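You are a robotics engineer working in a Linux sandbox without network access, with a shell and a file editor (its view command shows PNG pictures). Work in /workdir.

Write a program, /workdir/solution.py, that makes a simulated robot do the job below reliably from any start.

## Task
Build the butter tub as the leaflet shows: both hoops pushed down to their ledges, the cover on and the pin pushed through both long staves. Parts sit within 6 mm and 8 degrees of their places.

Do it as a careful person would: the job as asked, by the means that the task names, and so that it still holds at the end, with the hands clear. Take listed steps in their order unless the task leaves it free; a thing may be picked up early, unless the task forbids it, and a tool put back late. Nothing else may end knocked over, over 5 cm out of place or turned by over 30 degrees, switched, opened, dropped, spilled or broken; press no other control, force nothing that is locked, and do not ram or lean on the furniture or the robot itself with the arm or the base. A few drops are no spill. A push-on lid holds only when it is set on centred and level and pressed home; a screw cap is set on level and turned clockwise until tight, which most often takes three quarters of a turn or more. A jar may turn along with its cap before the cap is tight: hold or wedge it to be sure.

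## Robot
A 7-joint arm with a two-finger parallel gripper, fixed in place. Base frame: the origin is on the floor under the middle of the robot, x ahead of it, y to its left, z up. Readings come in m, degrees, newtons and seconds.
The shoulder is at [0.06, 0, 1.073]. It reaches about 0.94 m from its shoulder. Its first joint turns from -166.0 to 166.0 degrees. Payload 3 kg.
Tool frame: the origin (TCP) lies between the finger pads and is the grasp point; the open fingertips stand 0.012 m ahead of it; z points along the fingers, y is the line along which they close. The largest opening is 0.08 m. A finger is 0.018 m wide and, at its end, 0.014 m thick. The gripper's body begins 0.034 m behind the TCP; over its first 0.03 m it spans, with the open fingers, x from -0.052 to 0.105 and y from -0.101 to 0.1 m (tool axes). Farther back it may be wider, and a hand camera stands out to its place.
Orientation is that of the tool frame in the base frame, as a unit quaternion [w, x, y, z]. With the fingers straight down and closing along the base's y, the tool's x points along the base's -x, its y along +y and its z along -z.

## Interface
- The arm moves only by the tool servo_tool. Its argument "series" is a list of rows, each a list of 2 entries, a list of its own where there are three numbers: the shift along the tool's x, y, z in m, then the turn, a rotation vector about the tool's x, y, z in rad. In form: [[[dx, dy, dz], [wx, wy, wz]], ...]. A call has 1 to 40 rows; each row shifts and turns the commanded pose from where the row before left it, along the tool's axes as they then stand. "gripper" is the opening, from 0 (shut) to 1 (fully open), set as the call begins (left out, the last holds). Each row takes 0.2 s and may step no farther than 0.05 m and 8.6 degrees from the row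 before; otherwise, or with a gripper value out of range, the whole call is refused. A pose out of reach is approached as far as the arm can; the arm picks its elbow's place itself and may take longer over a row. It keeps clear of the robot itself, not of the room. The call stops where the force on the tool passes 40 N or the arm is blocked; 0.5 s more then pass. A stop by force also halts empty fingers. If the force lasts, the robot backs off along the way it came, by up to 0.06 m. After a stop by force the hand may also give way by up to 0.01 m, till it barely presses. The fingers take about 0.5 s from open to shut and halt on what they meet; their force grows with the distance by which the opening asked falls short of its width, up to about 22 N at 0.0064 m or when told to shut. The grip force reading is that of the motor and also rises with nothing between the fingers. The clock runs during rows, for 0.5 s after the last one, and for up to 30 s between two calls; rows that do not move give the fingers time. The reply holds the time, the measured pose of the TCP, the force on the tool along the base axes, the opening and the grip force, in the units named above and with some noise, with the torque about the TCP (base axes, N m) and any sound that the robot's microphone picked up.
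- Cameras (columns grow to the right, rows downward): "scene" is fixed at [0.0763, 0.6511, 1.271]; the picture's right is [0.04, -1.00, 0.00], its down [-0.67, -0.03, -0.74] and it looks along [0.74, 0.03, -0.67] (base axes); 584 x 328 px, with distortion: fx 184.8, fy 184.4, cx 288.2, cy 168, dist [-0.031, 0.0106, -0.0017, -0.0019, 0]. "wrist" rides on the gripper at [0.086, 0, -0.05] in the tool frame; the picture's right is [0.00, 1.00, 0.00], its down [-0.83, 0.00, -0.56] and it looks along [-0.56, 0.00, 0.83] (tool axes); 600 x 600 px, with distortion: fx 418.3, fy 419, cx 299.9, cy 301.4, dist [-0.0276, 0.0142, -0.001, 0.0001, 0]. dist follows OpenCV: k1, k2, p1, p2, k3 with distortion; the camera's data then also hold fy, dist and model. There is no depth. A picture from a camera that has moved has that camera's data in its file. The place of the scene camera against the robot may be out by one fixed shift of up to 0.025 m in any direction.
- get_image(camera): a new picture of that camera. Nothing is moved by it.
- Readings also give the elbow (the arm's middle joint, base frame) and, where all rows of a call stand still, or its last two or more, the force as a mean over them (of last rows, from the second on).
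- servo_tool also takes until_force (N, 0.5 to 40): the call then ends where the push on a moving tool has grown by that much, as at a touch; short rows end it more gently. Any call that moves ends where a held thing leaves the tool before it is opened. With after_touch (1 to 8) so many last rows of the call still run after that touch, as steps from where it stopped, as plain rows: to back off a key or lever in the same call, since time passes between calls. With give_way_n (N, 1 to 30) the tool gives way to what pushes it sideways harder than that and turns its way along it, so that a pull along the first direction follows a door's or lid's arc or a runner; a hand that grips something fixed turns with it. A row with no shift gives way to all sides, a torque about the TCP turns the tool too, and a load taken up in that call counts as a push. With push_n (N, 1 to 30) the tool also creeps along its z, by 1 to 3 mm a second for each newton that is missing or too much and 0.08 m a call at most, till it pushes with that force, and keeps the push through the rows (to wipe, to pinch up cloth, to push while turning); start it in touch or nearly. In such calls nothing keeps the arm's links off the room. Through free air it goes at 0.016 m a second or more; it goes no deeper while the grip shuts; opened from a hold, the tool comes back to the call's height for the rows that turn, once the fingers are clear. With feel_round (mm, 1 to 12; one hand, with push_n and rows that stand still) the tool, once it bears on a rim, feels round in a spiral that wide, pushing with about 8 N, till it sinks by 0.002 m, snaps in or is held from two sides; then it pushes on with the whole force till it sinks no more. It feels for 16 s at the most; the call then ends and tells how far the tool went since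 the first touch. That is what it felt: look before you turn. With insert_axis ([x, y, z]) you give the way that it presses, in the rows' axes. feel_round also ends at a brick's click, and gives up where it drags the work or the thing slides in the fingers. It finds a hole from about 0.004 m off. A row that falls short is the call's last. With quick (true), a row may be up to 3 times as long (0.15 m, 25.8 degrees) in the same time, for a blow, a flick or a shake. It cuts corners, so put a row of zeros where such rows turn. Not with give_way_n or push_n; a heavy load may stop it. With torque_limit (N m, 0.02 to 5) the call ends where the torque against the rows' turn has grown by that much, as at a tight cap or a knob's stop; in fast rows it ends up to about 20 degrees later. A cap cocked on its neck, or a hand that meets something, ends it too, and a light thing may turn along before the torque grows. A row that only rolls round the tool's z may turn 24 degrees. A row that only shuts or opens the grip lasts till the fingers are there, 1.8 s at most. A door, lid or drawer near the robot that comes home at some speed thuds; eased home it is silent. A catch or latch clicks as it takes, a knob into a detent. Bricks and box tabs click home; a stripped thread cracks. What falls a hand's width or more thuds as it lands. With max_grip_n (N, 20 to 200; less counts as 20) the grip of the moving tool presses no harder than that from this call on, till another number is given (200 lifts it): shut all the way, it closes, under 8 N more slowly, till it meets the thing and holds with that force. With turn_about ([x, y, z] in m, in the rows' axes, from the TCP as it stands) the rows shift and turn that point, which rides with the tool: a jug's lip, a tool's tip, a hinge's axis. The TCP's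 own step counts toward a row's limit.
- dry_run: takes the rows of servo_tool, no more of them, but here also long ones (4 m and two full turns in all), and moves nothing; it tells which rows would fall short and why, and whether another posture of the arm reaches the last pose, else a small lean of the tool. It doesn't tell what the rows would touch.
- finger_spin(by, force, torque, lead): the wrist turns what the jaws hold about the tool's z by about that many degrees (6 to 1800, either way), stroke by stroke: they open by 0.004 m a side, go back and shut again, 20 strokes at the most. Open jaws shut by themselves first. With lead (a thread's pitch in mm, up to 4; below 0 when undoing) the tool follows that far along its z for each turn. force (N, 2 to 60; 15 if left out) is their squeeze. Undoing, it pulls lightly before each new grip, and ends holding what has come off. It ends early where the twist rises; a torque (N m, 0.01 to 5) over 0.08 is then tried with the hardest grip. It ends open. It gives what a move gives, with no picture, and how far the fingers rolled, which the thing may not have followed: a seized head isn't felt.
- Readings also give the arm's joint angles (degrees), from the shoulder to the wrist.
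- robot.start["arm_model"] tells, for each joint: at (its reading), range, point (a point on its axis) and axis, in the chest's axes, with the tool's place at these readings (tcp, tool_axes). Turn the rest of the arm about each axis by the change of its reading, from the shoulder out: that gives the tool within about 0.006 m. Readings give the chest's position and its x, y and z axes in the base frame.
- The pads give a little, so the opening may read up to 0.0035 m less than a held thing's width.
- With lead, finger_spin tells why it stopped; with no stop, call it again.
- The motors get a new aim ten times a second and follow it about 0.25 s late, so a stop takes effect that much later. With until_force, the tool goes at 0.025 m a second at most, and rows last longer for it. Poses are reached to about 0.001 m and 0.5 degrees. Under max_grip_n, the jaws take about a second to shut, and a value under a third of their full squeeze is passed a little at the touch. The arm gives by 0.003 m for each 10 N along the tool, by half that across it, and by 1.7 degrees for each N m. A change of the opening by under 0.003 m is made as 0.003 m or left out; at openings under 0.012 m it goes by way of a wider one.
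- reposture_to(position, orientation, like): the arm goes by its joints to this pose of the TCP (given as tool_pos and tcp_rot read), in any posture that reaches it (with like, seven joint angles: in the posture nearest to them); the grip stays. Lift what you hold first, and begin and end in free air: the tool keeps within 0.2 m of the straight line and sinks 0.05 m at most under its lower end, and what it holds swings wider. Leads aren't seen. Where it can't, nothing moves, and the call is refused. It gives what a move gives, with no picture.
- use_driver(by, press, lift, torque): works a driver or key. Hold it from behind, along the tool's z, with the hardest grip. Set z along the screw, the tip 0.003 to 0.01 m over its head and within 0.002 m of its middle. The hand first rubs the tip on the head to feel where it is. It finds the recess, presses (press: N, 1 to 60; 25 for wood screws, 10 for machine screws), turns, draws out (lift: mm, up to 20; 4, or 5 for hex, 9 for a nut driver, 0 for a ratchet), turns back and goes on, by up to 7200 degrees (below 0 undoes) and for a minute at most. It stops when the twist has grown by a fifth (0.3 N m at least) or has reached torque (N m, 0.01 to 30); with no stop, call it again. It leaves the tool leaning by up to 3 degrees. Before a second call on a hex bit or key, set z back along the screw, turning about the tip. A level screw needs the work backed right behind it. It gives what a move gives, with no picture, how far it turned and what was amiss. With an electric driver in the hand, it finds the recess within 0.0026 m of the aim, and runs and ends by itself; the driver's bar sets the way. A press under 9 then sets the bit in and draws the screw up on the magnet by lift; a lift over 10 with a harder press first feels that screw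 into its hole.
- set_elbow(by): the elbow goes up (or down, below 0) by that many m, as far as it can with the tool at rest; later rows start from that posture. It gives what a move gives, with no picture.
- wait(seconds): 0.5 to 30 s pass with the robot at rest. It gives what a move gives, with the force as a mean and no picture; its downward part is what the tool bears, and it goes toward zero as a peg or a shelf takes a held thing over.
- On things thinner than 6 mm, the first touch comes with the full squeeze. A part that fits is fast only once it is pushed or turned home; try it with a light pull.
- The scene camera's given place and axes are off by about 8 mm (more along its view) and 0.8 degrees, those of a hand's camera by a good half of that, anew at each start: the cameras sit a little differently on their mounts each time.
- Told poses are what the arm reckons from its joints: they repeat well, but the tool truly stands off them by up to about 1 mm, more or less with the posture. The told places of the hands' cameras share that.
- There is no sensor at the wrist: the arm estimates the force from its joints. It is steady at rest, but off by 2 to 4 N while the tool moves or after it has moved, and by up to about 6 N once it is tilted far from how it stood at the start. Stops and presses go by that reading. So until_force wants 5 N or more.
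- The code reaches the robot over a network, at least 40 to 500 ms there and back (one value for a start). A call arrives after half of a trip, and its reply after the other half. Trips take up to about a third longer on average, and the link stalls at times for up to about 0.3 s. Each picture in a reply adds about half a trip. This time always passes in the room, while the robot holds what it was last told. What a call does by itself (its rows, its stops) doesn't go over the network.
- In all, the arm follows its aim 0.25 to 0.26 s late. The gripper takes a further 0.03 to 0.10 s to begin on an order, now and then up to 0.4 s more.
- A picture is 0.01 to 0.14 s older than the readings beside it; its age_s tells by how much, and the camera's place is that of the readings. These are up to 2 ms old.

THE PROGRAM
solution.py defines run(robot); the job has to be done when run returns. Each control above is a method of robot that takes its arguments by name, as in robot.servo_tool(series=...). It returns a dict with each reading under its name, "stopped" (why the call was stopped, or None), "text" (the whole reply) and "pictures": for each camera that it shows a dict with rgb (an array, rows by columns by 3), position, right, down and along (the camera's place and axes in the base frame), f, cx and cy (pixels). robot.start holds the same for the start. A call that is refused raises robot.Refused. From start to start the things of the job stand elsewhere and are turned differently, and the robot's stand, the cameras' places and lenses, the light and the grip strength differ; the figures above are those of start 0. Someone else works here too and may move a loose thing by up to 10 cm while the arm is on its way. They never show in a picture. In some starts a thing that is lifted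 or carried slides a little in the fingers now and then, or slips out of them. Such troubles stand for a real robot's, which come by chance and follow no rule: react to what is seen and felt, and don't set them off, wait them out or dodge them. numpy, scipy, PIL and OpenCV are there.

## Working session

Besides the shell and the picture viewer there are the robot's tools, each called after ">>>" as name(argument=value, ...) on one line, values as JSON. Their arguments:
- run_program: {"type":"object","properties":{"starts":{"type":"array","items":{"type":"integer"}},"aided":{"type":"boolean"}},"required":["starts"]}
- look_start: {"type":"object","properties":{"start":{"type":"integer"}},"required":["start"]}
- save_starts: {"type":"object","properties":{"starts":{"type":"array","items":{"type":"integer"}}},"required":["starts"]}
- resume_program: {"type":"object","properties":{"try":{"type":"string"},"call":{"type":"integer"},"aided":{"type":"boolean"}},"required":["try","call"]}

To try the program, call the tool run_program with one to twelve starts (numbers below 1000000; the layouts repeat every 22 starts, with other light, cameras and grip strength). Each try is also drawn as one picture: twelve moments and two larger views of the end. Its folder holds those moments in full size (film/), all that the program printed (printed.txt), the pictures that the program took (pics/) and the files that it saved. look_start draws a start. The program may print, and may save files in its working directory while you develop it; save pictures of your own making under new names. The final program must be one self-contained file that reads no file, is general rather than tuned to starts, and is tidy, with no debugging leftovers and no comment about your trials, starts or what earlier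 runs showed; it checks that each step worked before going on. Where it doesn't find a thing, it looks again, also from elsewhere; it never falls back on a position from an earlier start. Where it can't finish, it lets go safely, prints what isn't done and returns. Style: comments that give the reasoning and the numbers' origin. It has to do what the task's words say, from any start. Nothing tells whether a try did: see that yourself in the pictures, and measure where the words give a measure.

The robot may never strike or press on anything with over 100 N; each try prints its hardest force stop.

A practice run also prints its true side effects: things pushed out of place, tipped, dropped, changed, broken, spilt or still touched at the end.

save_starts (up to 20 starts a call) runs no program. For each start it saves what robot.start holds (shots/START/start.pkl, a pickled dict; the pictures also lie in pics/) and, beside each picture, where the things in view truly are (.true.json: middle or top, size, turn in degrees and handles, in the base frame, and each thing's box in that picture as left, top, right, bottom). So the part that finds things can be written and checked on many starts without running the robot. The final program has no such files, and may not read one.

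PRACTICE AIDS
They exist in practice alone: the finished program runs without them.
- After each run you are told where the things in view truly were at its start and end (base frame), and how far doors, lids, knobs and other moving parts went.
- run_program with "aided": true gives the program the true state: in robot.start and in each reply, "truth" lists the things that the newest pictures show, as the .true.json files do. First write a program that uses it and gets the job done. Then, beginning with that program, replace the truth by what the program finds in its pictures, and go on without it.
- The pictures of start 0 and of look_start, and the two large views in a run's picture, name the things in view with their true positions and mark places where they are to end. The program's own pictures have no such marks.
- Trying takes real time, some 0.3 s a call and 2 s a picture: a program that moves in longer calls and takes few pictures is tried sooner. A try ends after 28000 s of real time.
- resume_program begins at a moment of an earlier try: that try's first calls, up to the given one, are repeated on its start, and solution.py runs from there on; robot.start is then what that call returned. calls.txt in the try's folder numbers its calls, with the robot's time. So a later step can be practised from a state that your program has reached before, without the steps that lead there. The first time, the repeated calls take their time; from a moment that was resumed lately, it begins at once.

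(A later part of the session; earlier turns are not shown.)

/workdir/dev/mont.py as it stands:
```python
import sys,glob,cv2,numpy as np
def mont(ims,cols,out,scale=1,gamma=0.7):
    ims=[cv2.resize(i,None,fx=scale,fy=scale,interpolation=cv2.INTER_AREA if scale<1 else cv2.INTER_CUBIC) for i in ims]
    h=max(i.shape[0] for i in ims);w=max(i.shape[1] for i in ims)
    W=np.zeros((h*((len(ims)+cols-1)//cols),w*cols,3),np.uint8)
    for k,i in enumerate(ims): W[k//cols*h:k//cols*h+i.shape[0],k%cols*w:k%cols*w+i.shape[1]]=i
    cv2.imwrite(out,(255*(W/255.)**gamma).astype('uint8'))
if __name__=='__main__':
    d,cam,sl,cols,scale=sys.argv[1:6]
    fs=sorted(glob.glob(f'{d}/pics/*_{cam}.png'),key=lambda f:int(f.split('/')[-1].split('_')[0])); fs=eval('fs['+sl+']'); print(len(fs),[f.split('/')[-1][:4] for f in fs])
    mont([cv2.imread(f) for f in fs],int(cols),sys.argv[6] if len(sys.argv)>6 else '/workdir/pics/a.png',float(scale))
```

```bash
cd /workdir/dev; cat log.sh; W=190 ./log.sh 043_start252 'Trouble|BUG|ENTER|STOP|MOVE|SEARCH|BOARD|GIVING' | tail -90
```

```text
#!/bin/bash
# log.sh RUN [pattern]
f=/workdir/runs/$1/trace.txt; [ -f $f ] || f=/workdir/runs/$1/printed.txt
grep -v '^checkpoint' $f | sed 's/stopped in row.*changed.*/touch/' | cut -c1-${W:-140} | grep -E "${2:-.}"
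[92 t100 c50] SEARCH 27 missing {} strays 1 UNSEEN [('address label', [711.0, 80.0, 65.0], 0), ('pasta box', [701.0, -60.0, 20.0], 0), ('wrapped cheese', [681.0, -155.0, 10.0], 0)] UNTRUE []
[92 t100 c50] MOVE short stave (-36,-78,30) up [0.91 0.07 0.4 ] -> None (-265,5,62) c2.1
[118 t169 c53] MOVE long stave (-445,25,13) up [ 1.   -0.03 -0.08] -> 0 (64,0,95) c0.7
  [143 t208 c54] ENTER FAILED
[161 t232 c56] MOVE long stave (-405,90,4) up [-1.    0.07 -0.05] -> None (-265,-135,90) c2.9
[192 t278 c59] MOVE long stave (-265,-135,90) up [-0.  0.  1.] -> 5 (-64,1,95) c0.2
[230 t332 c62] MOVE short stave (-265,5,64) up [0. 0. 1.] -> 1 (51,38,68) c1.5
[264 t385 c67] MOVE short stave (-382,-106,50) up [ 0.66 -0.01  0.75] -> None (-210,5,63) c1.9
[288 t419 c69] Trouble: held as it is, the short stave cannot be put there
[309 t448 c71] MOVE short stave (-320,5,63) up [ 0.01 -0.    1.  ] -> 4 (-51,40,68) c1.5
[341 t494 c74] MOVE short stave (-380,-158,62) up [0.13 0.49 0.86] -> 2 (19,60,68) c0.6
[376 t545 c77] MOVE short stave (-158,-156,29) up [1. 0. 0.] -> None (-320,5,63) c2.4
[402 t581 c79] MOVE short stave (-320,5,62) up [0. 0. 1.] -> 3 (-19,61,68) c0.5
  [426 t615 c81] STOP reposture_to [ 0.4 -0.4  0.7] the held thing left the tool; the commanded pose is now the measured one
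[453 t644 c84] SEARCH 7 missing {} strays 1 UNSEEN [] UNTRUE []
[453 t644 c84] Trouble: the short stave slipped out of the fingers
[453 t644 c85] MOVE short stave (-77,101,6) up [1. 0. 0.] -> slide 0 (-131,90,7) cinf
[483 t691 c87] MOVE short stave (-124,89,7) up [ 1.   -0.01  0.01] -> None (290,-150,7) c4.1
[504 t724 c90] MOVE short stave (-339,-116,29) up [ 1. -0. -0.] -> None (-210,5,63) c2.4
  [526 t754 c90] STOP reposture_to [ 0.4  3.7 -2. ] the held thing left the tool; the commanded pose is now the measured one
[552 t784 c93] SEARCH 7 missing {} strays 0 UNSEEN [] UNTRUE []
[552 t784 c93] Trouble: the short stave slipped out of the fingers
[552 t784 c96] MOVE short stave (290,-150,7) up [ 1.    0.01 -0.  ] -> None (-375,-135,62) c2.5
[583 t831 c99] MOVE short stave (-374,-135,62) up [-0. -0.  1.] -> 3 (-19,61,68) c0.5
[616 t876 c104] MOVE short stave (-172,-18,29) up [ 1. -0.  0.] -> None (290,-150,7) c3.6
  [632 t902 c104] STOP servo_tool [ 1.6  2.4 -1.7] stopped in row 3: the held thing left the tool; the commanded pose is now the measured one
[660 t935 c107] SEARCH 7 missing {} strays 0 UNSEEN [] UNTRUE []
[660 t935 c107] Trouble: the short stave slipped out of the fingers
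[745 t1032 c119] SEARCH 22 missing {} strays 2 UNSEEN [('address label', [711.0, 80.0, 65.0], 0), ('wrapped cheese', [681.0, -155.0, 10.0], 0), ('pasta box', [701.0, -60.0, 20.0], 0)] UNTRUE
[745 t1032 c119] Trouble: no short stave can be taken
[745 t1032 c122] MOVE short stave (-277,88,6) up [-0.99  0.1  -0.07] -> None (-210,5,62) c3.3
[751 t1046 c122] Trouble: seen closely, the short stave cannot be taken as planned
[751 t1046 c124] MOVE short stave (-483,-81,-4) up [-0.99 -0.08 -0.07] -> None (-320,5,63) c3.2
[757 t1056 c124] Trouble: seen closely, the short stave cannot be taken as planned
[836 t1149 c136] SEARCH 22 missing {} strays 0 UNSEEN [('address label', [711.0, 80.0, 65.0], 0), ('pasta box', [701.0, -60.0, 20.0], 0), ('wrapped cheese', [681.0, -155.0, 10.0], 0)] UNTRUE
[836 t1149 c136] Trouble: no short stave can be taken
[836 t1149 c138] MOVE short stave (-277,88,7) up [-0.99  0.1  -0.07] -> None (-210,5,62) c3.2
[842 t1163 c138] Trouble: seen closely, the short stave cannot be taken as planned
[842 t1163 c140] MOVE short stave (-277,88,6) up [-0.99  0.09 -0.07] -> None (-155,-135,63) c3.4
[861 t1195 c143] MOVE short stave (-156,-135,63) up [-0. -0.  1.] -> 6 (-53,-37,68) c1.8
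[900 t1255 c148] MOVE short stave (-483,-81,-3) up [-0.99 -0.1  -0.07] -> None (-320,5,63) c3.1
[906 t1265 c148] Trouble: seen closely, the short stave cannot be taken as planned
[979 t1341 c158] SEARCH 22 missing {} strays 1 UNSEEN [('address label', [711.0, 80.0, 65.0], 0), ('wrapped cheese', [681.0, -155.0, 10.0], 0), ('pasta box', [701.0, -60.0, 20.0], 0)] UNTRUE
[979 t1341 c158] Trouble: no short stave can be taken
[979 t1341 c160] MOVE short stave (-483,-81,-4) up [-0.99 -0.09 -0.07] -> None (-320,5,63) c3.2
[1005 t1380 c162] MOVE short stave (-320,5,63) up [ 0.   -0.01  1.  ] -> 9 (51,-40,68) c1.5
[1121 t1528 c175] SEARCH 21 missing {} strays 2 UNSEEN [('address label', [711.0, 80.0, 65.0], 0), ('pasta box', [701.0, -60.0, 20.0], 0), ('wrapped cheese', [681.0, -155.0, 10.0], 0)] UNTRU
[1121 t1528 c175] Trouble: no short stave can be taken
[1195 t1611 c185] SEARCH 22 missing {} strays 2 UNSEEN [('address label', [711.0, 80.0, 65.0], 0), ('pasta box', [701.0, -60.0, 20.0], 0), ('wrapped cheese', [681.0, -155.0, 10.0], 0)] UNTRU
[1195 t1611 c185] Trouble: no short stave can be taken
[1268 t1690 c195] SEARCH 22 missing {} strays 1 UNSEEN [('address label', [711.0, 80.0, 65.0], 0), ('wrapped cheese', [681.0, -155.0, 10.0], 0), ('pasta box', [701.0, -60.0, 20.0], 0)] UNTRU
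[1268 t1690 c195] Trouble: no short stave can be taken
[1346 t1784 c205] SEARCH 21 missing {} strays 1 UNSEEN [('address label', [711.0, 80.0, 65.0], 0), ('pasta box', [701.0, -60.0, 20.0], 0), ('wrapped cheese', [681.0, -155.0, 10.0], 0)] UNTRU
[1346 t1784 c205] Trouble: no short stave can be taken
[1419 t1863 c215] SEARCH 22 missing {} strays 0 UNSEEN [('address label', [711.0, 80.0, 65.0], 0), ('wrapped cheese', [681.0, -155.0, 10.0], 0), ('pasta box', [701.0, -60.0, 20.0], 0)] UNTRU
[1419 t1863 c215] Trouble: no short stave can be taken
[1495 t1946 c225] SEARCH 22 missing {} strays 4 UNSEEN [('address label', [711.0, 80.0, 65.0], 0), ('wrapped cheese', [681.0, -155.0, 10.0], 0), ('pasta box', [701.0, -60.0, 20.0], 0)] UNTRU
[1495 t1946 c225] Trouble: no short stave can be taken
[1570 t2030 c235] SEARCH 22 missing {} strays 2 UNSEEN [('address label', [711.0, 80.0, 65.0], 0), ('pasta box', [701.0, -60.0, 20.0], 0), ('wrapped cheese', [681.0, -155.0, 10.0], 0)] UNTRU
[1570 t2030 c235] Trouble: no short stave can be taken
GIVING UP (dev)
GIVING UP (dev)
GIVING UP (dev)
GIVING UP (dev)
GIVING UP (dev)
GIVING UP (dev)
GIVING UP (dev)
GIVING UP (dev)
GIVING UP (dev)
GIVING UP (dev)
GIVING UP (dev)
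GIVING UP (dev)
GIVING UP (dev)
GIVING UP (dev)
GIVING UP (dev)
GIVING UP (dev)
GIVING UP (dev)
GIVING UP (dev)
GIVING UP (dev)
GIVING UP (dev)
GIVING UP (dev)
```

View /workdir/runs/043_start252/film.png

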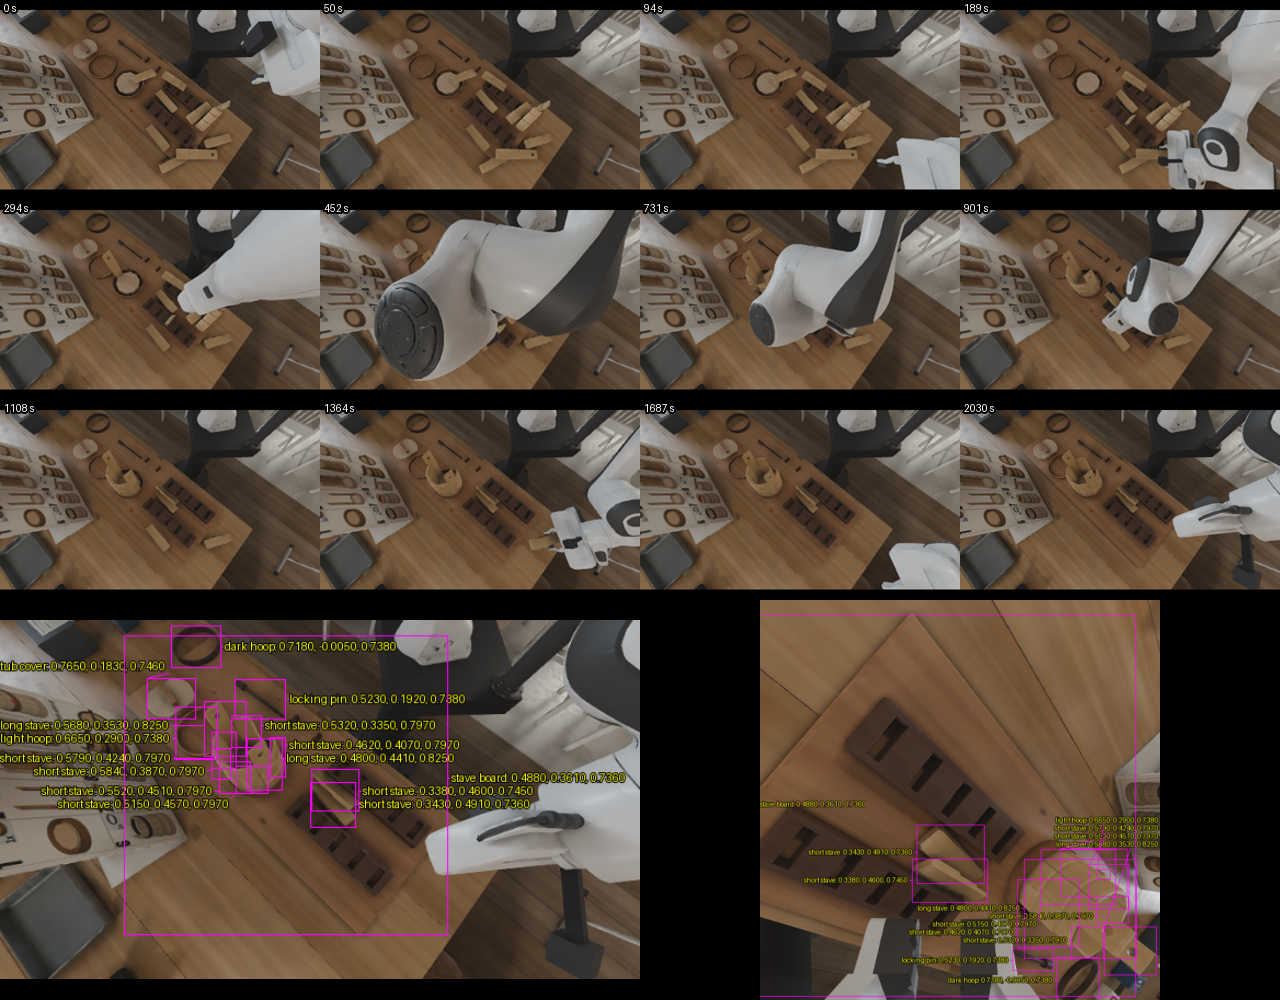

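```bash
cd /workdir/dev && cat lib.py; ls ../runs/043_start252/ | head -80 | tr '\n' ' '; cat src/82_places.py
```

```text
import glob,json,os,sys,time,pickle
os.environ.setdefault('OMP_NUM_THREADS','1'); os.environ.setdefault('OPENBLAS_NUM_THREADS','1')
for _f in sorted(glob.glob('/workdir/dev/src/*.py')):
    exec(compile(open(_f).read(),_f,'exec'))
from mont import mont
np.set_printoptions(precision=4,suppress=True,linewidth=170)
SCANS=['007_start0','007_start7']+['008_start%d'%s for s in (111,112,113,114,115,119,120,121,123,128)]
def load(run,mount=None,opening=0.08,only=None):
    mount=mount or Calibration(); out=[]; qs={}
    if os.path.exists(f'/workdir/runs/{run}/q.txt'):
        m=picmap(run); qs={m[c]:(np.array(q)*DEG,g) for c,q,g in map(json.loads,open(f'/workdir/runs/{run}/q.txt')) if c in m}
    for f in sorted(glob.glob(f'/workdir/runs/{run}/pics/*_wrist.png'),key=lambda f:int(f.split('/')[-1].split('_')[0])):
        name=int(f.split('/')[-1].split('_')[0])
        if only is not None and name not in only: continue
        p=json.load(open(f[:-4]+'.json')); p['rgb']=cv2.imread(f)[...,::-1].copy()
        if name in qs: q,g=qs[name]
        else:
            q=postures(pose(Rotation.from_matrix(np.column_stack([p[k] for k in ("right","down","along")])).as_matrix(),p['position'])@inv(CAMERA)); q=q[0] if len(q) else np.zeros(7); g=opening
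        v=View(p,mount,q,opening and g); v.name=name; out.append(v)
    return out
def views(run,cal,a,b):
    m=picmap(run); return load(run,cal,only=[m[c] for c in m if a<=c<=b])
def truth(run): return json.load(open(f'/workdir/runs/{run}/truth.json'))
COLS=[(0,255,255),(255,255,0),(255,0,255),(0,255,0),(0,0,255),(255,128,0),(0,128,255),(255,255,255),(128,255,128),(255,128,128)]
def draw(view,parts,scale=1,centre=None,half=None,lines=(),cover=True,labels=False):
    if centre is None: o=np.zeros(2); size=view.size
    else: o=view.pixels(np.asarray(centre,float))-half; size=np.array([2*half,2*half])
    M=np.array([[scale,0,-o[0]*scale],[0,scale,-o[1]*scale]],float)
    im=cv2.warpAffine(np.uint8(cv2.transform(np.float32(view.colour),np.linalg.inv(COLOUR_MIX)/64).clip(0,255))[...,::-1].copy(),M,tuple(int(x) for x in size*scale),flags=cv2.INTER_CUBIC)
    def seg(a,b,c):
        a,b=[np.clip((view.pixels(x)-o)*scale*16,-1e6,1e6).astype(int) for x in (a,b)]
        for p,q in zip(a,b): cv2.line(im,tuple(p.tolist()),tuple(q.tolist()),c,1,cv2.LINE_AA,4)
    for k,p in enumerate(parts):
        i=seen(p,view,boxes_of([q for q in parts if q is not p and q.shape not in (BOARD,BOTTOM)]) if cover else NO_BOXES); s=p.shape
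        d=s.along[i]*s.length[i,None]*0.3
        seg(apply(p.T,s.points[i]-d),apply(p.T,s.points[i]+d),COLS[k%10])
        if labels:
            u=(view.pixels(p.middle)-o)*scale
            if np.abs(u).max()<1e4: cv2.putText(im,str(k),(int(u[0]),int(u[1])),0,0.5,COLS[k%10],2)
    if len(lines): seg(lines[:,0],lines[:,1],(0,0,255))
    return im
def scan(r):
    off,tubT,bT,k=pickle.load(open(f'/workdir/runs/{r}/cal.pkl','rb')); m=Calibration(); m.mount=off
    return load(r,m)[k:],Part(BOTTOM,tubT),Part(BOARD,bT)
def tcentre(p): return apply(p.T,(0.007,0,p.shape.height/2))
def compare(staves,T,verbose=True):
    T=[x for x in T if x['name'].endswith('stave')]; used=set(); out=[]
    for k,p in enumerate(staves):
        d=[norm(tcentre(p)-x['centre']) for x in T]; j=int(np.argmin(d)); x=T[j]
        tilt=np.degrees(np.arccos(p.T[2,2])); yaw=heading(p.T[:3,0])/DEG
        ok=d[j]<0.004 and x['name']==p.shape.name and abs(tilt-x['tilt'])<2.5
        if ok: used.add(j)
        out.append(f"{k}:{'ok' if ok else 'BAD'} {p.shape.name[0]} s{p.score:.2f} l{getattr(p,'lead',0):.2f} d{d[j]*1e3:.1f} t{tilt:.0f}/{x['tilt']}"+(f" g{p.gain:.0f} b{p.face[0]:.2f} c{p.face[1][0]:.0f},{p.face[1][1]/p.face[1][0]:.2f},{p.face[1][2]/p.face[1][0]:.2f}" if hasattr(p,'face') else ''))
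    if verbose: print('  ',' | '.join(out if verbose==2 else [o for o,p in zip(out,staves) if 'BAD' in o or p.score<0.62]))
    miss=[x for j,x in enumerate(T) if j not in used]
    print('   missed',[(x['name'][0],x['centre'],x['tilt']) for x in miss])
SH={s.name:s for s in (SHORT,LONG,LIGHT_HOOP,DARK_HOOP,COVER,PIN,BOTTOM,BOARD)}
def ref(r): return [Part(SH[n],T) for n,T in pickle.load(open(f'/workdir/runs/{r}/ref.pkl','rb'))]
def residuals(items,key):
    """items: (part, view, cover). key(point mm, along)->group; prints the shift of each group in the part's frame"""
    G={}
    for p,v,cov in items:
        f=matches(p,v,cov,3)
        if not f: continue
        i,P,n,off,cl,_=f; g=pull(v,P,n)@p.T[:3,:3]
        for k,gg,o,c in zip(i,g,off,cl):
            kk=key(p.shape.points[k]*1e3,p.shape.along[k])
            if kk is not None: G.setdefault(kk,[]).append(np.r_[gg,o,c])
    for k in sorted(G):
        A=np.array(G[k]); st,H=robust_step(A[:,:3]*1e-3,A[:,3],A[:,4],np.ones(3)*1,0.7)
        print(k,len(A),'clear %.2f'%A[:,4].mean(),st.round(2),'res %.2f'%np.median(np.abs(A[:,:3]*1e-3@st-A[:,3])[A[:,4]>0.5]) if (A[:,4]>0.5).any() else '')
def planim(b,lines=(),boxes=NO_BOXES,title='',k=430):
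    im=np.full((int(.85*k),int(1.4*k),3),255,np.uint8); Bi=inv(b.T)
    px=lambda P:(np.c_[(P[:,0]+.7)*k,(0.55-P[:,1])*k]).astype(np.int32)
    col=lambda z:tuple(int(c) for c in cv2.applyColorMap(np.uint8([[np.clip(z/0.27*255+15,0,255)]]),cv2.COLORMAP_JET)[0,0])
    for tips in sorted(corners(boxes),key=lambda t:t[:,2].max()):
        X=apply(Bi,tips); cv2.polylines(im,[cv2.convexHull(px(X))],True,col(X[:,2].max()),1)
    for l in lines:
        X=apply(Bi,l); u=px(X); cv2.line(im,tuple(u[0].tolist()),tuple(u[1].tolist()),col(X[:,2].mean()),1,cv2.LINE_AA)
    u=px(apply(Bi,SHOULDER[None]))[0]; cv2.circle(im,tuple(u.tolist()),int(.79*k),(200,200,200))
    cv2.putText(im,title,(5,15),0,0.5,(0,0,0)); cv2.rectangle(im,(0,0),(im.shape[1]-1,im.shape[0]-1),(0,0,0)); return im
exec(compile(open('/workdir/dev/devkit.py').read(),'devkit','exec'))
def cp(run,n):
    return restore(f'/workdir/runs/{run}/cp_{n}.pkl',None)
def picmap(run):
    calls=[int(l.split()[0]) for l in open(f'/workdir/runs/{run}/calls.txt') if 'get_image' in l]
    names=sorted(int(f.split('/')[-1].split('_')[0]) for f in glob.glob(f'/workdir/runs/{run}/pics/*_wrist.png'))
    names=[n for n in names if n>0]
    return dict(zip(calls[::-1],names[::-1]))
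def pic(run,n,mount,opening=0.008):
    return load(run,mount,opening,only=[picmap(run)[n]])[0]
calls.txt cp_1005.pkl cp_1044.pkl cp_1121.pkl cp_118.pkl cp_1195.pkl cp_1268.pkl cp_1346.pkl cp_1419.pkl cp_1495.pkl cp_1570.pkl cp_161.pkl cp_192.pkl cp_230.pkl cp_264.pkl cp_309.pkl cp_341.pkl cp_376.pkl cp_402.pkl cp_453.pkl cp_483.pkl cp_504.pkl cp_552.pkl cp_583.pkl cp_616.pkl cp_660.pkl cp_745.pkl cp_751.pkl cp_757.pkl cp_836.pkl cp_842.pkl cp_861.pkl cp_900.pkl cp_906.pkl cp_92.pkl cp_979.pkl film film.png held.pkl pics printed.txt q.txt solution.py trace.txt truth.txt # ------------------------------------------------------------------ places, and sliding what cannot be gripped

BOARD_AREA = np.array([(-430, -215), (430, 115)]) * MM
TABLE_AREA = np.array([(-570, -232), (560, 260)]) * MM      # what there is of the table round the board
SHORT_TOP, LONG_TOP = GROOVE_FLOOR + SHORT.height, GROOVE_FLOOR + LONG.height
# Heights over the board: the hoops' lower rims on their ledges, the cover's plug within the staves.
HOME = {LIGHT_HOOP: 0.059, DARK_HOOP: 0.102, COVER: SHORT_TOP - 8 * MM}


def within(points, area, margin=0.0):
    return ((points[..., :2] > area[0] + margin) & (points[..., :2] < area[1] - margin)).all(-1)


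def groove_place(scene, k, out=0.0, aside=0.0, along=0.0):
    """The k-th of ten places round the tub, leaning by so many degrees and shifted along the groove.

    The stave comes from outside, where its bevels have room, but steeply: then it wedges
    its neighbours aside, whereas a level push would slide the tub.
    """
    turn = k * 36 * DEG
    local = pose(rot(2, turn + along / GROOVE_RADIUS)) @ pose(p=(GROOVE_RADIUS, 0, GROOVE_FLOOR))
    local = local @ nudged(np.eye(4), np.array([7, 0, 12]) * MM, np.array([0, 0, 0, -aside, out, 0]) * DEG)
    outside = 0.08 * UP + 0.016 * level_dir(turn)
    return Place(scene.tub, local, [0.028 * UP, outside, outside + 0.01 * UP], 0.05 * out, name=k)


def groove_places(scene, k):
    """A stave that leans outward rights itself when let go; one that leans inward may stay so.

    It goes midway between two neighbours, and keeps 0.9 of the joint's 1.4 mm from a single one.
    Next to a long stave, a lean out and away from it makes room for the hand's body.
    """
    offsets = {side: apply(inv(groove_place(scene, j).T) @ scene.built[j].T, 0.1 * UP)[1]
               for side, j in ((-1, (k - 1) % 10), (1, (k + 1) % 10)) if j in scene.built}
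    along = (np.mean(list(offsets.values())) if len(offsets) == 2
             else sum(side * min(0, side * offset + 0.5 * MM) for side, offset in offsets.items()))
    away = {1: 1, 4: -1}.get(k % 5)
    return [groove_place(scene, k, 0.7, 0, along)] + ([groove_place(scene, k, 2, away, along)] if away and len(offsets) < 2 else [])


def final_places(scene, shape):
    """Where a hoop, the cover or the pin is let go. The tub slides before the arm feels a level push, so their way in is watched."""
    def on_long_staves(*point):
        return [apply(inv(scene.tub.T) @ scene.built[k].T, np.array(point) * MM) for k in (0, 5)]

    if shape is PIN:
        # Along the line between the two holes, till the head is 1.5 mm from the stave.
        # The tip meets them 143 and 27 mm before that. The hand looks just past each, so that a miss hardly moves the tub.
        near, far = on_long_staves(8, 0, HOLE_HEIGHT / MM)
        back = unit(near - far)
        return [Place(scene.tub, pose(axes(back, -UP), near - 0.1435 * back), [d * MM * back for d in (11, 21, 40, 85, 125, 137, 158)],
                      name=shape, slack=3 * MM, beyond=0, watched=True, hidden=0.06)]
    shorts = np.mean([apply(inv(scene.tub.T) @ scene.built[k].T, SHORT.height * UP) for k in range(10)], 0) * [1, 1, 0]
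    tops = on_long_staves(0, 0, LONG.height / MM)
    R = axes(UP, tops[0] - tops[1])
    if shape is COVER:
        # From above, its flats would catch on the long staves, which leave them under 1 mm. So it comes from the side, 6 mm over
        # the short staves, where its round rim leads it in. The flats meet the long staves 51 mm before the middle.
        over = (np.mean(on_long_staves(0, 0, 143), 0) - shorts) * [1, 1, 0] + 0.014 * UP
        ways = [[over + R @ (0, side * y * MM, z * MM) for y, z in ((0, 0), (42, 0), (68, 0), (68, 30))] for side in (-1, 1)]
        return [Place(scene.tub, pose(R, shorts + HOME[COVER] * UP), way, name=shape, slack=3 * MM, beyond=7 * MM, force=15, watched=True)
                for way in ways]
    # A hoop is led over the short staves till the inner finger is about to meet them.
    end = SHORT_TOP - 6 * MM
    way = [np.mean(tops, 0) * [1, 1, 0] - shorts + (LONG_TOP + height - end) * UP for height in (-0.014, 0.012)]
    return [Place(scene.tub, pose(R, shorts + end * UP), way, name=shape, slack=3 * MM, beyond=0, watched=True)]


def pushing_way(scene, shape, sides):
    """A posture over a hoop and the tool's poses down to its ledge, from the first of these sides that has room; or None.

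    The shut fingers lie along the hoop, with their inner edge 3.6 mm in from its rim and so 1 mm off
    the staves. The hand leans out so that its body clears them too.
    """
    obstacles = scene.obstacles(*(p for p in scene.built.values() if p.shape is not LONG))
    for side, lean in product(sides, np.array([15, 22]) * DEG):
        R = axes((-np.sin(lean), 0, -np.cos(lean)), (1, 0, 0))
        edge = np.array([shape.radius - 1.35 * MM, 0, HOME[shape] + 0.017 + 3.6 * MM * np.tan(lean)])
        home = scene.tub.T @ pose(rot(2, side * DEG)) @ pose(R, edge - R @ (-9 * MM, 0, 12 * MM))
        above = shifted(home, (SHORT_TOP + 0.035 - edge[2]) * UP)
        way = between(above, shifted(home, -7 * MM * UP), 0.015, 1)
        if gaps(placed(way, hand_boxes(0.0)), obstacles).min() > 2 * MM:
            for q in few_postures(above):
                down = follow(q, way)
                if down is not None and gaps(link_boxes(down), obstacles).min() > LINK_ROOM:
                    return q, above, home
    return None


def place_of(scene, part):
    """The name of the place that a part is in, or None. A hoop has its place once it is round the long staves."""
    shape, T = part.shape, inv(scene.tub.T) @ part.T
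    if shape in STAVES:
        k = int(round(heading(T[:3, 3]) / (36 * DEG))) % 10
        there = close_to(part.T, groove_place(scene, k).T, 5 * MM, 7 * DEG)
        return k if there and shape is stave_for(k) else None
    if shape is PIN:
        ends = apply(T, [(0, 0, 0), (0, 0, 0.145)]) - (GROOVE_FLOOR + HOLE_HEIGHT) * UP
        there = norm(ends[:, 1:], axis=1).max() < 0.01 and abs(ends[1, 0] - 0.064) < 5 * MM and ends[0, 0] < -0.07
    elif shape is COVER:
        there = norm(T[:3, 3] - HOME[shape] * UP) < 4 * MM and T[2, 2] > np.cos(4 * DEG)
    else:
        there = norm(T[:2, 3]) < 0.012 and HOME[shape] - 0.01 < T[2, 3] < LONG_TOP - 0.005 and T[2, 2] > np.cos(20 * DEG)
    return shape if there else None


def finished_tub(scene):
    """The boxes of all ten staves in their places."""
    return boxes_of([Part(stave_for(k), groove_place(scene, k).T) for k in range(10)])


def is_free(place, part, scene, margin):
    """Whether the loose parts leave room for this part in the place and on its way in."""
    others = np.concatenate([scene.clutter, boxes_of([p for p in scene.loose if p is not part])])
    poses = shifted(place.T, np.array([np.zeros(3)] + place.entry))
    return gaps(placed(poses, part.shape.boxes), others).min() > margin


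def slot_places(scene, part):
    """The free slots of the racks: a stave stands in one while the hand takes a new grip.

    It is hardly pressed down there, since that would squeeze it out of a shallow grip.
    """
    places = [Place(scene.board, pose(rot(2, turn), (x * MM, y * MM, 0)) @ pose(p=(-7 * MM, 0, 0)), [0.045 * UP], 1.0, beyond=MM)
              for x, y, turn in product(RACK_SLOTS, RACK_ROWS, (0, np.pi))]
    places = [place for place in places if is_free(place, part, scene, 7 * MM)]
    lying = [p.middle for p in scene.loose if p is not part and p.shape in STAVES and p.T[2, 2] < 0.9]
    for place in places:        # a stave that stands is in the way of those that lie near
        place.cost += sum(0.15 * np.exp(-norm((middle - place.T[:3, 3])[:2]) / 0.08) for middle in lying)
        place.cost += 6 * max(0, out_from_shoulder(place.T[:3, 3]) - 0.66)
        place.cost += 0.3 * (place.local[1, 3] < -0.1)      # what slips over the front rack may bounce off the table
        place.cost += sum(norm(miss - place.T[:3, 3]) < 0.03 for miss in scene.misses)
    return places


def resting(shape, flat_down=True):
    """The pose of a part that lies on the plane z = 0 with its middle over the origin and its length along x."""
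    if shape is PIN:                            # on its head and its tip
        R, support = rot(1, 88 * DEG), (9.9, 0, 145)
    elif shape in STAVES and flat_down:
        R, support = axes((1, 0, 0), UP), (0, 0, 0)
    elif shape in STAVES:                       # on its thickest step and its top
        R, support = rot(1, 90 * DEG + np.arctan(6 * MM / (shape.height - 0.057))), (14, 0, 52)
    else:
        R, support = np.eye(3), (0, 0, 0)
    return pose(R, -np.r_[(R @ shape.middle)[:2], (R @ support)[2] * MM])


def lying_places(scene, part, avoid=()):
    """Roomy places to lay a part on the board, in good reach, clear of the tub and far from the points to avoid."""
    shape, board = part.shape, scene.board
    x, y = np.meshgrid(np.arange(-0.41, 0.42, 0.025), np.arange(-0.2, 0.11, 0.025))
    spots = np.c_[x.ravel(), y.ravel(), 0 * x.ravel()]
    spots = spots[norm(spots - apply(inv(board.T), scene.tub.T[:3, 3]), axis=1) > 0.15]
    others = np.concatenate([scene.clutter, board.boxes[1:], boxes_of(scene.parts(part, board)), finished_tub(scene)])
    reach = out_from_shoulder(apply(board.T, spots))
    base = 2 * np.abs(reach - 0.55) + 8 * np.maximum(0, 0.43 - reach)
    for point in [*avoid, *scene.misses]:
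        base += np.exp(-norm((apply(board.T, spots) - point)[:, :2], axis=1) / 0.08)
    places = []
    turns = np.arange(1 if shape in HOOPS else 12) * 30 * DEG
    for flat_down, turn in product((True, False)[:1 + (shape in STAVES)], turns):
        local = pose(rot(2, turn), spots) @ resting(shape, flat_down)
        room = gaps(placed(board.T @ local, shape.boxes), others, 0.045).min(1)
        on_board = within(apply(local, shape.points[::5]), BOARD_AREA, -6 * MM).all(1)
        cost = np.where(on_board & (room > 7 * MM), base + 20 * (0.045 - room), np.inf)
        for _ in range(2):
            k = cost.argmin()
            if cost[k] < np.inf:
                places.append(Place(board, local[k], [0.05 * UP], 2 + cost[k], slack=0.015, lying=True))
                cost[norm(spots - spots[k], axis=1) < 0.08] = np.inf
    return sorted(places, key=lambda place: place.cost)


def slides(scene, part):
    """Level slides that bring a lying part to where the fingers have room beside it, the shortest first.

    Each is the run of motions on its way, the pose in which the part should come to lie, and whether it sinks on the way.
    """
    shape, board = part.shape, scene.board
    lie = resting(shape, part.T[2, 0] > 0)
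    length = 0 if shape is COVER else 2
    yaw = heading(board.T[:3, :3].T @ part.T[:3, length])
    steps = [np.zeros(3)] + [d * MM * level_dir(a) for d in (12, 24, 38, 55, 80, 115, 160, 220)
                             for a in np.r_[np.arange(0, 360, 22.5 if d < 50 else 11.25) * DEG, yaw, yaw + np.pi]]
    # The part turns evenly on its way, or mostly at the end, where it may have more room.
    turns = [(0, 1)] + [(sign * a * DEG, lag) for a in (10, 22, 38, 55, 72, 90) for sign in (-1, 1) for lag in (1, 3)]
    steps, (turns, lags) = np.repeat(steps, len(turns), 0), np.tile(turns, (len(steps), 1)).T
    spots = apply(inv(board.T), part.middle) * [1, 1, 0] + steps
    ends = pose(rot(2, yaw + turns), spots) @ lie
    rim = apply(ends, shape.points[::5])
    # It has to end with its middle well on the board, or wholly on the table. One that lies across the board's edge may stay so.
    on_board = within(spots, BOARD_AREA, 0.024) & (part.middle[2] > board.T[2, 3] + 2 * MM)
    on_table = ~within(rim, BOARD_AREA, -2 * MM).any(1) & within(rim, TABLE_AREA).all(1)
    ends = board.T @ shifted(ends, -BOARD_THICKNESS * on_table[:, None] * UP)

    def motions(which, share):
        R = rot(2, share ** lags[which] * turns[which])
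        shift = (1 - (1 - share) ** lags[which])[..., None] * steps[which]
        return pose(R, part.middle - R @ part.middle + shift @ board.T[:3, :3].T)

    on_edge = ~on_board & ~on_table & within(rim, TABLE_AREA).all(1) & (0 < within(rim[0], BOARD_AREA).mean() < 0.7)
    ends[on_edge] = motions(on_edge, 1) @ part.T
    others = scene.parts(part)
    standing = np.concatenate([scene.clutter, boxes_of([p for p in others if p is not board]), board.boxes[1:]])
    live = np.flatnonzero(on_board | on_table | on_edge)
    live = live[gaps(placed(ends[live], shape.boxes), standing).min(1) > MM]
    fixed = np.concatenate([solid(others), scene.tub.boxes])
    least = min(gaps(placed(part.T, shape.core), fixed).min() - 0.7 * MM, MM)
    for share in (0.1, 0.2, 0.35, 0.5, 0.65, 0.8, 0.9, 1):
        live = live[gaps(placed(motions(live, share) @ part.T, shape.core), fixed).min(1) > least]
    # The room for the fingers beside the best few places along its length.
    sides = np.array([box((x - 11, x + 11), (side * 24, side * 45), (3, 40))
                      for x in np.linspace(-0.7, 0.7, 5) * shape.size / MM for side in (-1, 1)])
    frames = board.T @ pose(rot(2, yaw + turns[live]), spots[live] - BOARD_THICKNESS * on_table[live, None] * UP)
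    room = gaps(placed(frames, sides), np.concatenate([standing, board.boxes[:1]]), 0.02)
    room = np.sort(room.reshape(len(live), 5, 2).min(2), 1)[:, -3:]
    # The hand can lean along the part, so one that points at the robot may lie 0.1 m farther out.
    outward = (frames[:, :3, 3] - SHOULDER) * [1, 1, 0]
    reach = norm(outward, axis=1) - 0.1 * np.abs(dot(unit(outward), frames[:, :3, 0]))
    cost = (norm(steps[live], axis=1) / 0.1 + np.abs(turns[live]) / (50 * DEG) + 0.15 * lags[live] + 0.5 * (room < 2 * MM).sum(1)
            + 6 * np.maximum(0, reach - 0.64) + 60 * np.maximum(0, reach - 0.77)
            + 15 * np.maximum(0, 0.17 - norm(frames[:, :3, 3] - scene.tub.middle, axis=1)))
    for k in live[np.argsort(np.where(room[:, -1] > 2 * MM, cost, np.inf))[:(room[:, -1] > 2 * MM).sum()]]:
        yield motions(k, np.linspace(0, 1, 13)), ends[k], abs(apply(ends[k], shape.middle)[2] - part.middle[2]) > 2 * MM


def finger_path(scene, part, motions):
    """A posture over the part and the tool's poses by which the shut fingertips press on it and slide it; or None."""
    shape = part.shape
    # Three points to press on; for a stave also some nearer its ends, in case the hand has no room at those.
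    if shape in STAVES and part.T[2, 0] > 0:
        points = [(14, 0, 30), (11, 0, 75), (8, 0, shape.height / MM - 17), (14, 0, 10)]
    elif shape in STAVES:                       # between the two places on which it rests
        points = [(0, 0, z) for z in (*np.linspace(66, shape.height / MM - 22, 3), 45, shape.height / MM - 8)]
    else:
        points = [(x, 0, 32) for x in (-22, 0, 22)] if shape is COVER else [(0, 0, z) for z in (40, 90, 158)]
    points = apply(part.T, np.array(points) * MM) + (np.outer((5, 5, 9.9), UP) * MM if shape is PIN else 0)
    length = unit(part.T[:3, 0 if shape is COVER else 2] * [1, 1, 0])
    # The part turns with the fingers only if they touch it along a line, which on a stave's arc is its crown, and
    # if they also move it by some 0.7 mm for each degree. So it is pressed where it moves the most.
    turn = abs(to_rotvec(motions[-1, :3, :3])[2]) / DEG
    travels = norm(apply(motions[-1], points) - points, axis=1)
    order = np.argsort(-travels[:3]) if turn > 1 else (1, 0, 2)
    arched = turn > 1 and shape in STAVES and part.T[2, 0] > 0
    tool, obstacles = hand_boxes(0.0), scene.obstacles(part)
    leans, turns = (0, 18, -18, 32, -32, 44, -44), (0, 180, 90, 270, 45, 135, 225, 315)
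    for lean, k, across in [*product(leans, order, turns), *product(leans, range(3, len(points)), turns)]:
        if travels[k] < 0.7 * MM * turn or (arched and lean and across % 180):
            continue
        closing = rot(2, across * DEG) @ length
        way = from_rotvec(lean * DEG * closing) @ -UP
        side = np.cross(closing, way)
        path = motions @ pose(axes(way, side), points[k] - 0.012 * way + 9 * MM * np.sign(np.round(side[2], 3)) * side)
        above = shifted(path[0], 0.04 * UP)
        poses = np.concatenate([between(above, path[0], 0.02, 1), path, [shifted(path[-1], 0.04 * UP)]])
        if in_reach(poses).all() and gaps(placed(poses, tool), obstacles).min() > 1.5 * MM:
            for q in few_postures(above):
                run = follow(q, poses)
                if run is not None and gaps(link_boxes(run), obstacles).min() > LINK_ROOM:
                    return q, path
    return None
```

```bash
cd /workdir/dev && cat src/80_grasps.py; cat t4.py
```

```text
# ------------------------------------------------------------------ grasps, and plans to move a part

PLAY = 4.5 * MM         # room between each finger and the part as the hand comes in
RELEASE = 2.5 * MM      # the same as it lets go
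FINGER_ROOM, BODY_ROOM, LINK_ROOM = 1.2 * MM, 2.5 * MM, 12 * MM
STAND_OFF = 0.055
GROOVE_FLOOR, GROOVE_RADIUS = 5 * MM, 56 * MM


class Grasps:
    """Ways to hold a shape: tool poses in its frame, widths between the fingers, and what speaks against each.

    Grasps of one family differ only in depth. A shallow one is made with the fingertips on the table.
    """

    def __init__(self, T, width, cost, family, shallow):
        self.T, self.width, self.cost, self.family, self.shallow = T, width, cost, family, shallow

    def __len__(self):
        return len(self.T)

    def __getitem__(self, which):
        return Grasps(*(column[which] for column in vars(self).values()))

    def hands(self, play):
        """The hand's boxes in the tool frame for each grasp."""
        spread = np.concatenate([fingers(2.0) - fingers(0.0), 0 * HAND])
        return hand_boxes(0.0) + spread * (opening_for(self.width, play) / 2)[:, None, None, None]


def opening_for(width, play):
    # The jaws reach openings under 12 mm only by way of a wider one.
    return np.maximum(width + 2 * play, 12.5 * MM)


def grasps_from(shape, table):
    """Grasps from rows of (TCP in mm, way in, closing line, width in mm, cost, family, shallow).

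    The camera may be on either side; it should see the part's length, so that a slip can be measured.
    """
    tcp, way, closing, width, cost, family, shallow = (np.array(column * 2) for column in zip(*table))
    side = np.repeat([1, -1], len(table))
    T = pose(axes(way, side[:, None] * np.cross(closing, way)), tcp * MM)
    if shape in STAVES or shape is PIN:
        spine = apply(inv(T @ CAMERA), np.linspace(0, 2 * shape.middle[2], 16)[:, None] * UP)
        u = np.clip(spine[..., :2] / np.maximum(spine[..., 2:], 1e-3), -0.68, 0.68)
        cost = cost + 1.5 * np.exp(-norm(np.ptp(u, axis=1), axis=1) / 0.2)
    grasps = Grasps(T, width * MM, cost, 2 * family + (side > 0), shallow)
    return grasps[gaps(placed(T, HAND), shape.boxes, 0.004).min(1) > 2.5 * MM]


def edge_grasps(shape, roll):
    """The pads close on the stave's outer corners, their line turned by roll about its length.

    They have to reach past those corners, since the bevels squeeze out of the grip.
    """
    top = shape.height / MM
    spots = [(22, 10.9, 42.1), (40, 10.9, 42.1), (67, 8, 40.2), (76, 8, 40.2), (85, 8, 40.2)]
    spots += [(z, 5.2, 38.4) for z in np.arange(108, top - 8, 14)]
    table = []
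    for family, ((z, x, width), angle, side) in enumerate(product(spots, (0, 20, 35, 44, 52, 60, 70, 80, 90, 102, 115), (1, -1))):
        sin, cos = np.sin(angle * DEG), np.cos(angle * DEG)
        way = rot(2, roll) @ (side * sin, 0, -cos)
        deepest = 12 * sin + 9 * abs(cos)
        # One pad bites more than the middle and one less. Rolled by about 18 degrees,
        # the one on the inner face's side of the corner may lie flat on its bevel.
        lever = 20 * abs(np.sin(roll))
        spare = min(lever, (x - 2) * (side > 0 and abs(roll) > 11.5 * DEG) - lever)
        for least in [b for b in (1, 2, 3, 4.5, 6.5, 9) if b < deepest + spare - 1 and angle > 30] + [deepest + spare]:
            if least > 0.9:
                tcp = np.array([x, 0, z]) - (deepest + spare - least) / max(sin, 0.1) * way
                cost = 0.3 + 0.8 * np.exp(-least / 2.5) + 0.025 * min(abs(roll) / DEG, 10) + 0.005 * abs(z - 0.5 * top)
                table.append((tcp, way, rot(2, roll)[:, 1], width * np.cos(roll), cost, family, least < 6))
    return table


def face_grasps(shape):
    """The outer pad has to cover the crown of the stave's arc, so it may be 7.5 mm off the middle at most.

    The deeper the stave is in the fingers, the farther it can slide before it falls.
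    """
    top = shape.height / MM
    spots = [(top - 4, 8), (top - 8, 8), (top - 14, 8), (top - 29, 8 if top > 150 else 11), (76, 11), (32, 14)]
    spots += [(125, 8)] * (top > 150)
    table = []
    for (z, width), angle, y in product(spots, (0, 6, 12, 20, 35, 50, 65, 78, 90, 110), (-7.5, -4, 0, 4, 7.5)):
        for side in (1, -1) if angle else (1,):
            way = np.array([0, side * np.sin(angle * DEG), -np.cos(angle * DEG)])
            cost = 0.004 * y * y + 0.005 * angle + 0.003 * max(0, top - 30 - z) + np.exp((z - top) / 12)
            table.append(((width / 2, y, z), way, (1, 0, 0), width, cost, 1000 + len(table), False))
    return table


def hoop_grasps(shape):
    """The wall is pinched by its upper part, so that the rest can go over the staves."""
    table = []
    for family, lean in enumerate(np.array([0, -15, 15, -30, 30, -45, 45]) * DEG):
        way = rot(0, lean) @ -UP
        tip = np.array([shape.radius / MM, 0, 9 + 9 * abs(np.sin(lean))])
        table.append((tip - 12 * way, way, (1, 0, 0), 5.1, 0.02 * abs(lean) / DEG, family, False))
    return table


def cover_grasps():
    table = []
    for x, lean in product((0, -12, 12, -24, 24), np.array([0, -15, 15, -30, 30, -45, 45]) * DEG):
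        way = rot(1, lean) @ -UP
        tip = np.array([x, 0, 19.5 + 9 * abs(np.sin(lean))])
        table.append((tip - 12 * way, way, (0, 1, 0), 16, 0.01 * abs(x) + 0.015 * abs(lean) / DEG, len(table), False))
    return table


def pin_grasps():
    """By the head, to push it home, best with the hand leaning so that the camera looks ahead; by the shaft, to lay it elsewhere."""
    table = []
    for family, ((z, width), angle) in enumerate(product(((160, 19.8), (125, 10), (90, 10), (55, 10)), (45, 52, 60, 75, 90, 110, 130))):
        sin, cos = np.sin(angle * DEG), np.cos(angle * DEG)
        way = np.array([sin, 0, -cos])
        for bite in (3, 5, 8, 11):
            tcp = z * UP - (12 * sin + 9 * abs(cos) - bite) / sin * way
            table.append((tcp, way, (0, 1, 0), width, 0.9 * np.exp(-bite / 3) + 0.008 * abs(angle - 50), family, bite < 7))
    return table


@lru_cache(maxsize=None)
def grasps_of(shape, rolls=()):
    if shape in STAVES:
        table = edge_grasps(shape, 0.0) + face_grasps(shape)
        for k, roll in enumerate(rolls, 1):
            table += [(*row[:5], row[5] + 2000 * k, row[6]) for row in edge_grasps(shape, roll * DEG)]
        return grasps_from(shape, table)
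    return grasps_from(shape, cover_grasps() if shape is COVER else pin_grasps() if shape is PIN else hoop_grasps(shape))


def grasps_for(part):
    """A lying stave also gets grasps with a more level closing line, so that both fingers can get low.

    Far out, the hand may have to lean across the stave to reach it at all.
    """
    x, y, z = part.T[2, :3]
    if part.shape not in STAVES or abs(z) > 0.9 or abs(y) > abs(x):
        return grasps_of(part.shape)
    level = int(round(np.clip(np.arctan(y / x) / DEG, -20, 20)))
    rolls = {roll for roll in (level, level - np.sign(level) * 4, level - np.sign(level) * 8)
             if roll * level > 0 and (roll == level or abs(roll) > 3)}
    if out_from_shoulder(part.middle) > 0.76:
        rolls |= {-10, -5, 5, 10}
    return grasps_of(part.shape, tuple(sorted(rolls)))


def alike(shape, T):
    """The poses in which the part looks the same."""
    if shape in STAVES:
        return [T]
    if shape is PIN:        # its x points down, or nearly
        T = pose(axes(T[:3, 2], (1e-3, 0, -1)), T[:3, 3])
        return [T @ pose(rot(2, angle * DEG)) for angle in (0, -25, 25, -50, 50)]
    count = 2 if shape is COVER else 24
    return [T @ pose(rot(2, 2 * np.pi * k / count)) for k in range(count)]


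def hand_room(tools, hands, obstacles):
    """For each tool pose, how much more room than they need the fingers and the rest of the hand have."""
    boxes = hands @ np.swapaxes(tools[:, None, :3, :3], -1, -2)
    boxes[..., 3, :] += tools[:, None, :3, 3]
    boxes[..., 4, :] = hands[..., 4, :]
    room = gaps(boxes, obstacles, 0.016)
    return np.minimum(room[:, :6].min(1) - FINGER_ROOM, (room[:, 6:].min(1) - BODY_ROOM) / 3)


class Hold:
    """The hand on a part at one pose: the way by which it comes or goes empty, and the way that it goes laden."""

    def __init__(self, T, grasps, k, way, laden, cost, squeeze):
        self.T, self.index, self.way, self.laden, self.cost = T, k, way, laden, cost
        self.link_room = LINK_ROOM - 2 * squeeze
        self.grasp, self.width, self.shallow = grasps.T[k], grasps.width[k], grasps.shallow[k]
        self.place = self.q_empty = self.q_laden = None

    def check(self, obstacles):
        """Find a posture from which the arm can go both ways, and add its cost."""
        tool = self.T @ self.grasp
        for q in few_postures(tool):
            ways = []
            for offsets in ([self.way], self.laden):
                stops = [tool] + [shifted(tool, offset) for offset in offsets]
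                ways.append(follow(q, np.concatenate([between(a, b, 0.025, 1) for a, b in zip(stops, stops[1:])])))
            if any(way is None for way in ways):
                continue
            if gaps(link_boxes(np.concatenate([[q]] + ways)), obstacles).min() > self.link_room:
                self.q_empty, self.q_laden = ways[0][-1], ways[1][-1]
                self.cost += posture_cost(q)
                return
        self.cost = np.inf


def holds(T, grasps, play, laden, obstacles, squeeze=0.0):
    """The grasps of a part at T that leave the hand room, also on its way; laden lists offsets, the nearest first.

    Once a part is in the hand there is no choice of grasp, and the hand may squeeze by more closely.
    """
    tools, hands = T @ grasps.T, grown(grasps.hands(play), -squeeze)
    live = np.flatnonzero((tools[:, 2, 2] < 0.1) & in_reach(tools))
    room = np.full(len(tools), -1.0)
    room[live] = hand_room(tools[live], hands[live], obstacles)
    live = np.flatnonzero(room > 0)
    live = live[np.lexsort((grasps.cost[live], grasps.family[live]))]
    live = live[np.unique(grasps.family[live], return_index=True)[1]]
    for start, end in zip([np.zeros(3)] + laden, laden):
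        for share in (0.4, 1):
            live = live[hand_room(shifted(tools[live], start + share * (end - start)), hands[live], obstacles) > 0]
    found = []
    back = -tools[:, :3, 2]
    rising = unit(UP - tools[:, 2:3, 1] * tools[:, :3, 1])
    for way in (back, unit(back + rising), rising):
        along = room[live]
        for distance in (0.008, 0.02, 0.035, STAND_OFF):
            along = np.minimum(along, hand_room(shifted(tools[live], distance * way[live]), hands[live], obstacles))
        found += [Hold(T, grasps, k, STAND_OFF * way[k], laden, 0.9 * np.exp(-r / (1.3 * MM)), squeeze)
                  for k, r in zip(live, along) if r > 0]
        live = live[along <= 0]
    return found


def way_out(part, others):
    """A straight way by which the part comes free of the others, as near to straight up as can be, or None."""
    if part.shape is PIN and clash(part, [p for p in others if p.shape is LONG]):
        return 0.16 * part.T[:3, 2]
    fixed = solid(others)
    ways = [UP] + [rot(2, a * DEG) @ rot(1, e * DEG) @ UP for e in (20, 45, 70) for a in range(0, 360, 45)]
    if abs(part.T[2, 2]) > 0.9:
        ways.insert(0, part.T[:3, 2] * np.sign(part.T[2, 2]))
    least = min(gaps(placed(part.T, part.shape.core), fixed).min(), 0) - 0.5 * MM
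    for way in ways:
        steps = np.arange(3, 61, 3)[:, None] * MM * way
        if gaps(placed(shifted(part.T, steps), part.shape.core), fixed).min() > least:
            return 0.06 * way
    return None


@dataclass(eq=False)
class Place:
    """Where a part may go, and how it gets there."""

    frame: Part                 # the tub or the board
    local: np.ndarray           # the part's pose in that frame
    offsets: list               # the offsets in that frame by which it comes, the last first
    cost: float = 0.0
    name: object = None
    slack: float = 4 * MM       # how far short of its place the part may be let go
    beyond: float = 4 * MM      # how far past its place it may go in search of a touch
    force: float = 6.0          # the push at which it ends; the arm cannot feel less
    watched: bool = False       # whether the hand stops to look at each of the offsets
    hidden: float = 0.0         # from how near its place on the part is too hidden to be measured in the fingers
    squeeze: float = 0.0        # by how much the hand's margins are cut
    lying: bool = False         # whether the part may as well be let go a little higher

    @property
    def T(self):
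        return self.frame.T @ self.local

    @property
    def entry(self):
        return [self.frame.T[:3, :3] @ offset for offset in self.offsets]


def drops(shape, grasps, places, obstacles, squeeze=0.0):
    """The holds in which the hand can bring a part to one of the places and let go."""
    found = []
    for place in places:
        for T in alike(shape, shifted(place.T, place.lying * squeeze * UP)):
            for hold in holds(T, grasps, RELEASE, place.entry, obstacles, max(squeeze, place.squeeze)):
                hold.place = place
                hold.cost += place.cost
                found.append(hold)
    return found


def cheapest(sides, obstacles):
    """One hold from each list, all with the same grasp, of least cost; postures are sought only for hopeful ones."""
    def hope(hold):
        return hold.cost + 0.1 * (hold.q_empty is None)

    groups = {}
    for k, side in enumerate(sides):
        for hold in sorted(side, key=hope):
            groups.setdefault(hold.index, [[] for _ in sides])[k].append(hold)
    groups = [group for group in groups.values() if all(group)]
    for _ in range(500 * bool(groups)):
        group = min(groups, key=lambda g: sum(hope(side[0]) for side in g))
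        if any(side[0].cost == np.inf for side in group):
            break
        fresh = [side for side in group if side[0].q_empty is None]
        if not fresh:
            return [side[0] for side in group]
        fresh[0][0].check(obstacles)
        fresh[0].sort(key=hope)
    done = [[min(side, key=lambda h: np.inf if h.q_empty is None else h.cost) for side in group] for group in groups]
    done = [pair for pair in done if all(hold.q_empty is not None for hold in pair)]
    return min(done, key=total_cost, default=None)


def total_cost(plan):
    return sum(hold.cost for hold in plan) if plan else np.inf


def picks(part, others, obstacles):
    """The holds in which the hand can take the part and lift it free, and the grasps that they index."""
    lift = way_out(part, others)
    grasps = grasps_for(part)
    found = [] if lift is None else [hold for T in alike(part.shape, part.T)
                                     for hold in holds(T, grasps, PLAY, [lift], obstacles)]
    used, indices = np.unique([hold.index for hold in found], return_inverse=True)
    grasps = grasps[used.astype(int)]
    grasps.family = np.arange(len(grasps))
    for hold, index in zip(found, indices):
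        hold.index = index
        hold.cost += grasps.cost[index]
        # A grasp like one that has failed is put back; after two failures it is left out.
        likeness = sum(np.exp(-np.dot(apart(part.T @ failed, hold.T @ hold.grasp), (1 / 0.02, 1 / (40 * DEG))))
                       for failed in part.failed)
        hold.cost += 1.5 * likeness if likeness < 1.6 else np.inf
    return [hold for hold in found if hold.cost < np.inf], grasps
from lib import *
job=cp('041_start7',769); s=job.scene
for p in s.loose: print(describe(s,p))
print(apply(inv(s.board.T),SHOULDER))
goals=groove_places(s,7); mv=next_move(s,SHORT,goals); part=mv.part
q,path=finger_path(s,part,mv.motions)
print(inv(s.board.T)@part.T); print(inv(s.board.T)@mv.end)
print(inv(part.T)@path[0]); print(inv(s.board.T)@path[0]);print(inv(s.board.T)@path[-1]); print(q/DEG)
cv2.imwrite('/workdir/pics/b.png',planim(s.board,boxes=np.concatenate([s.obstacles(),placed(mv.end,SHORT.boxes)]),k=700))
```

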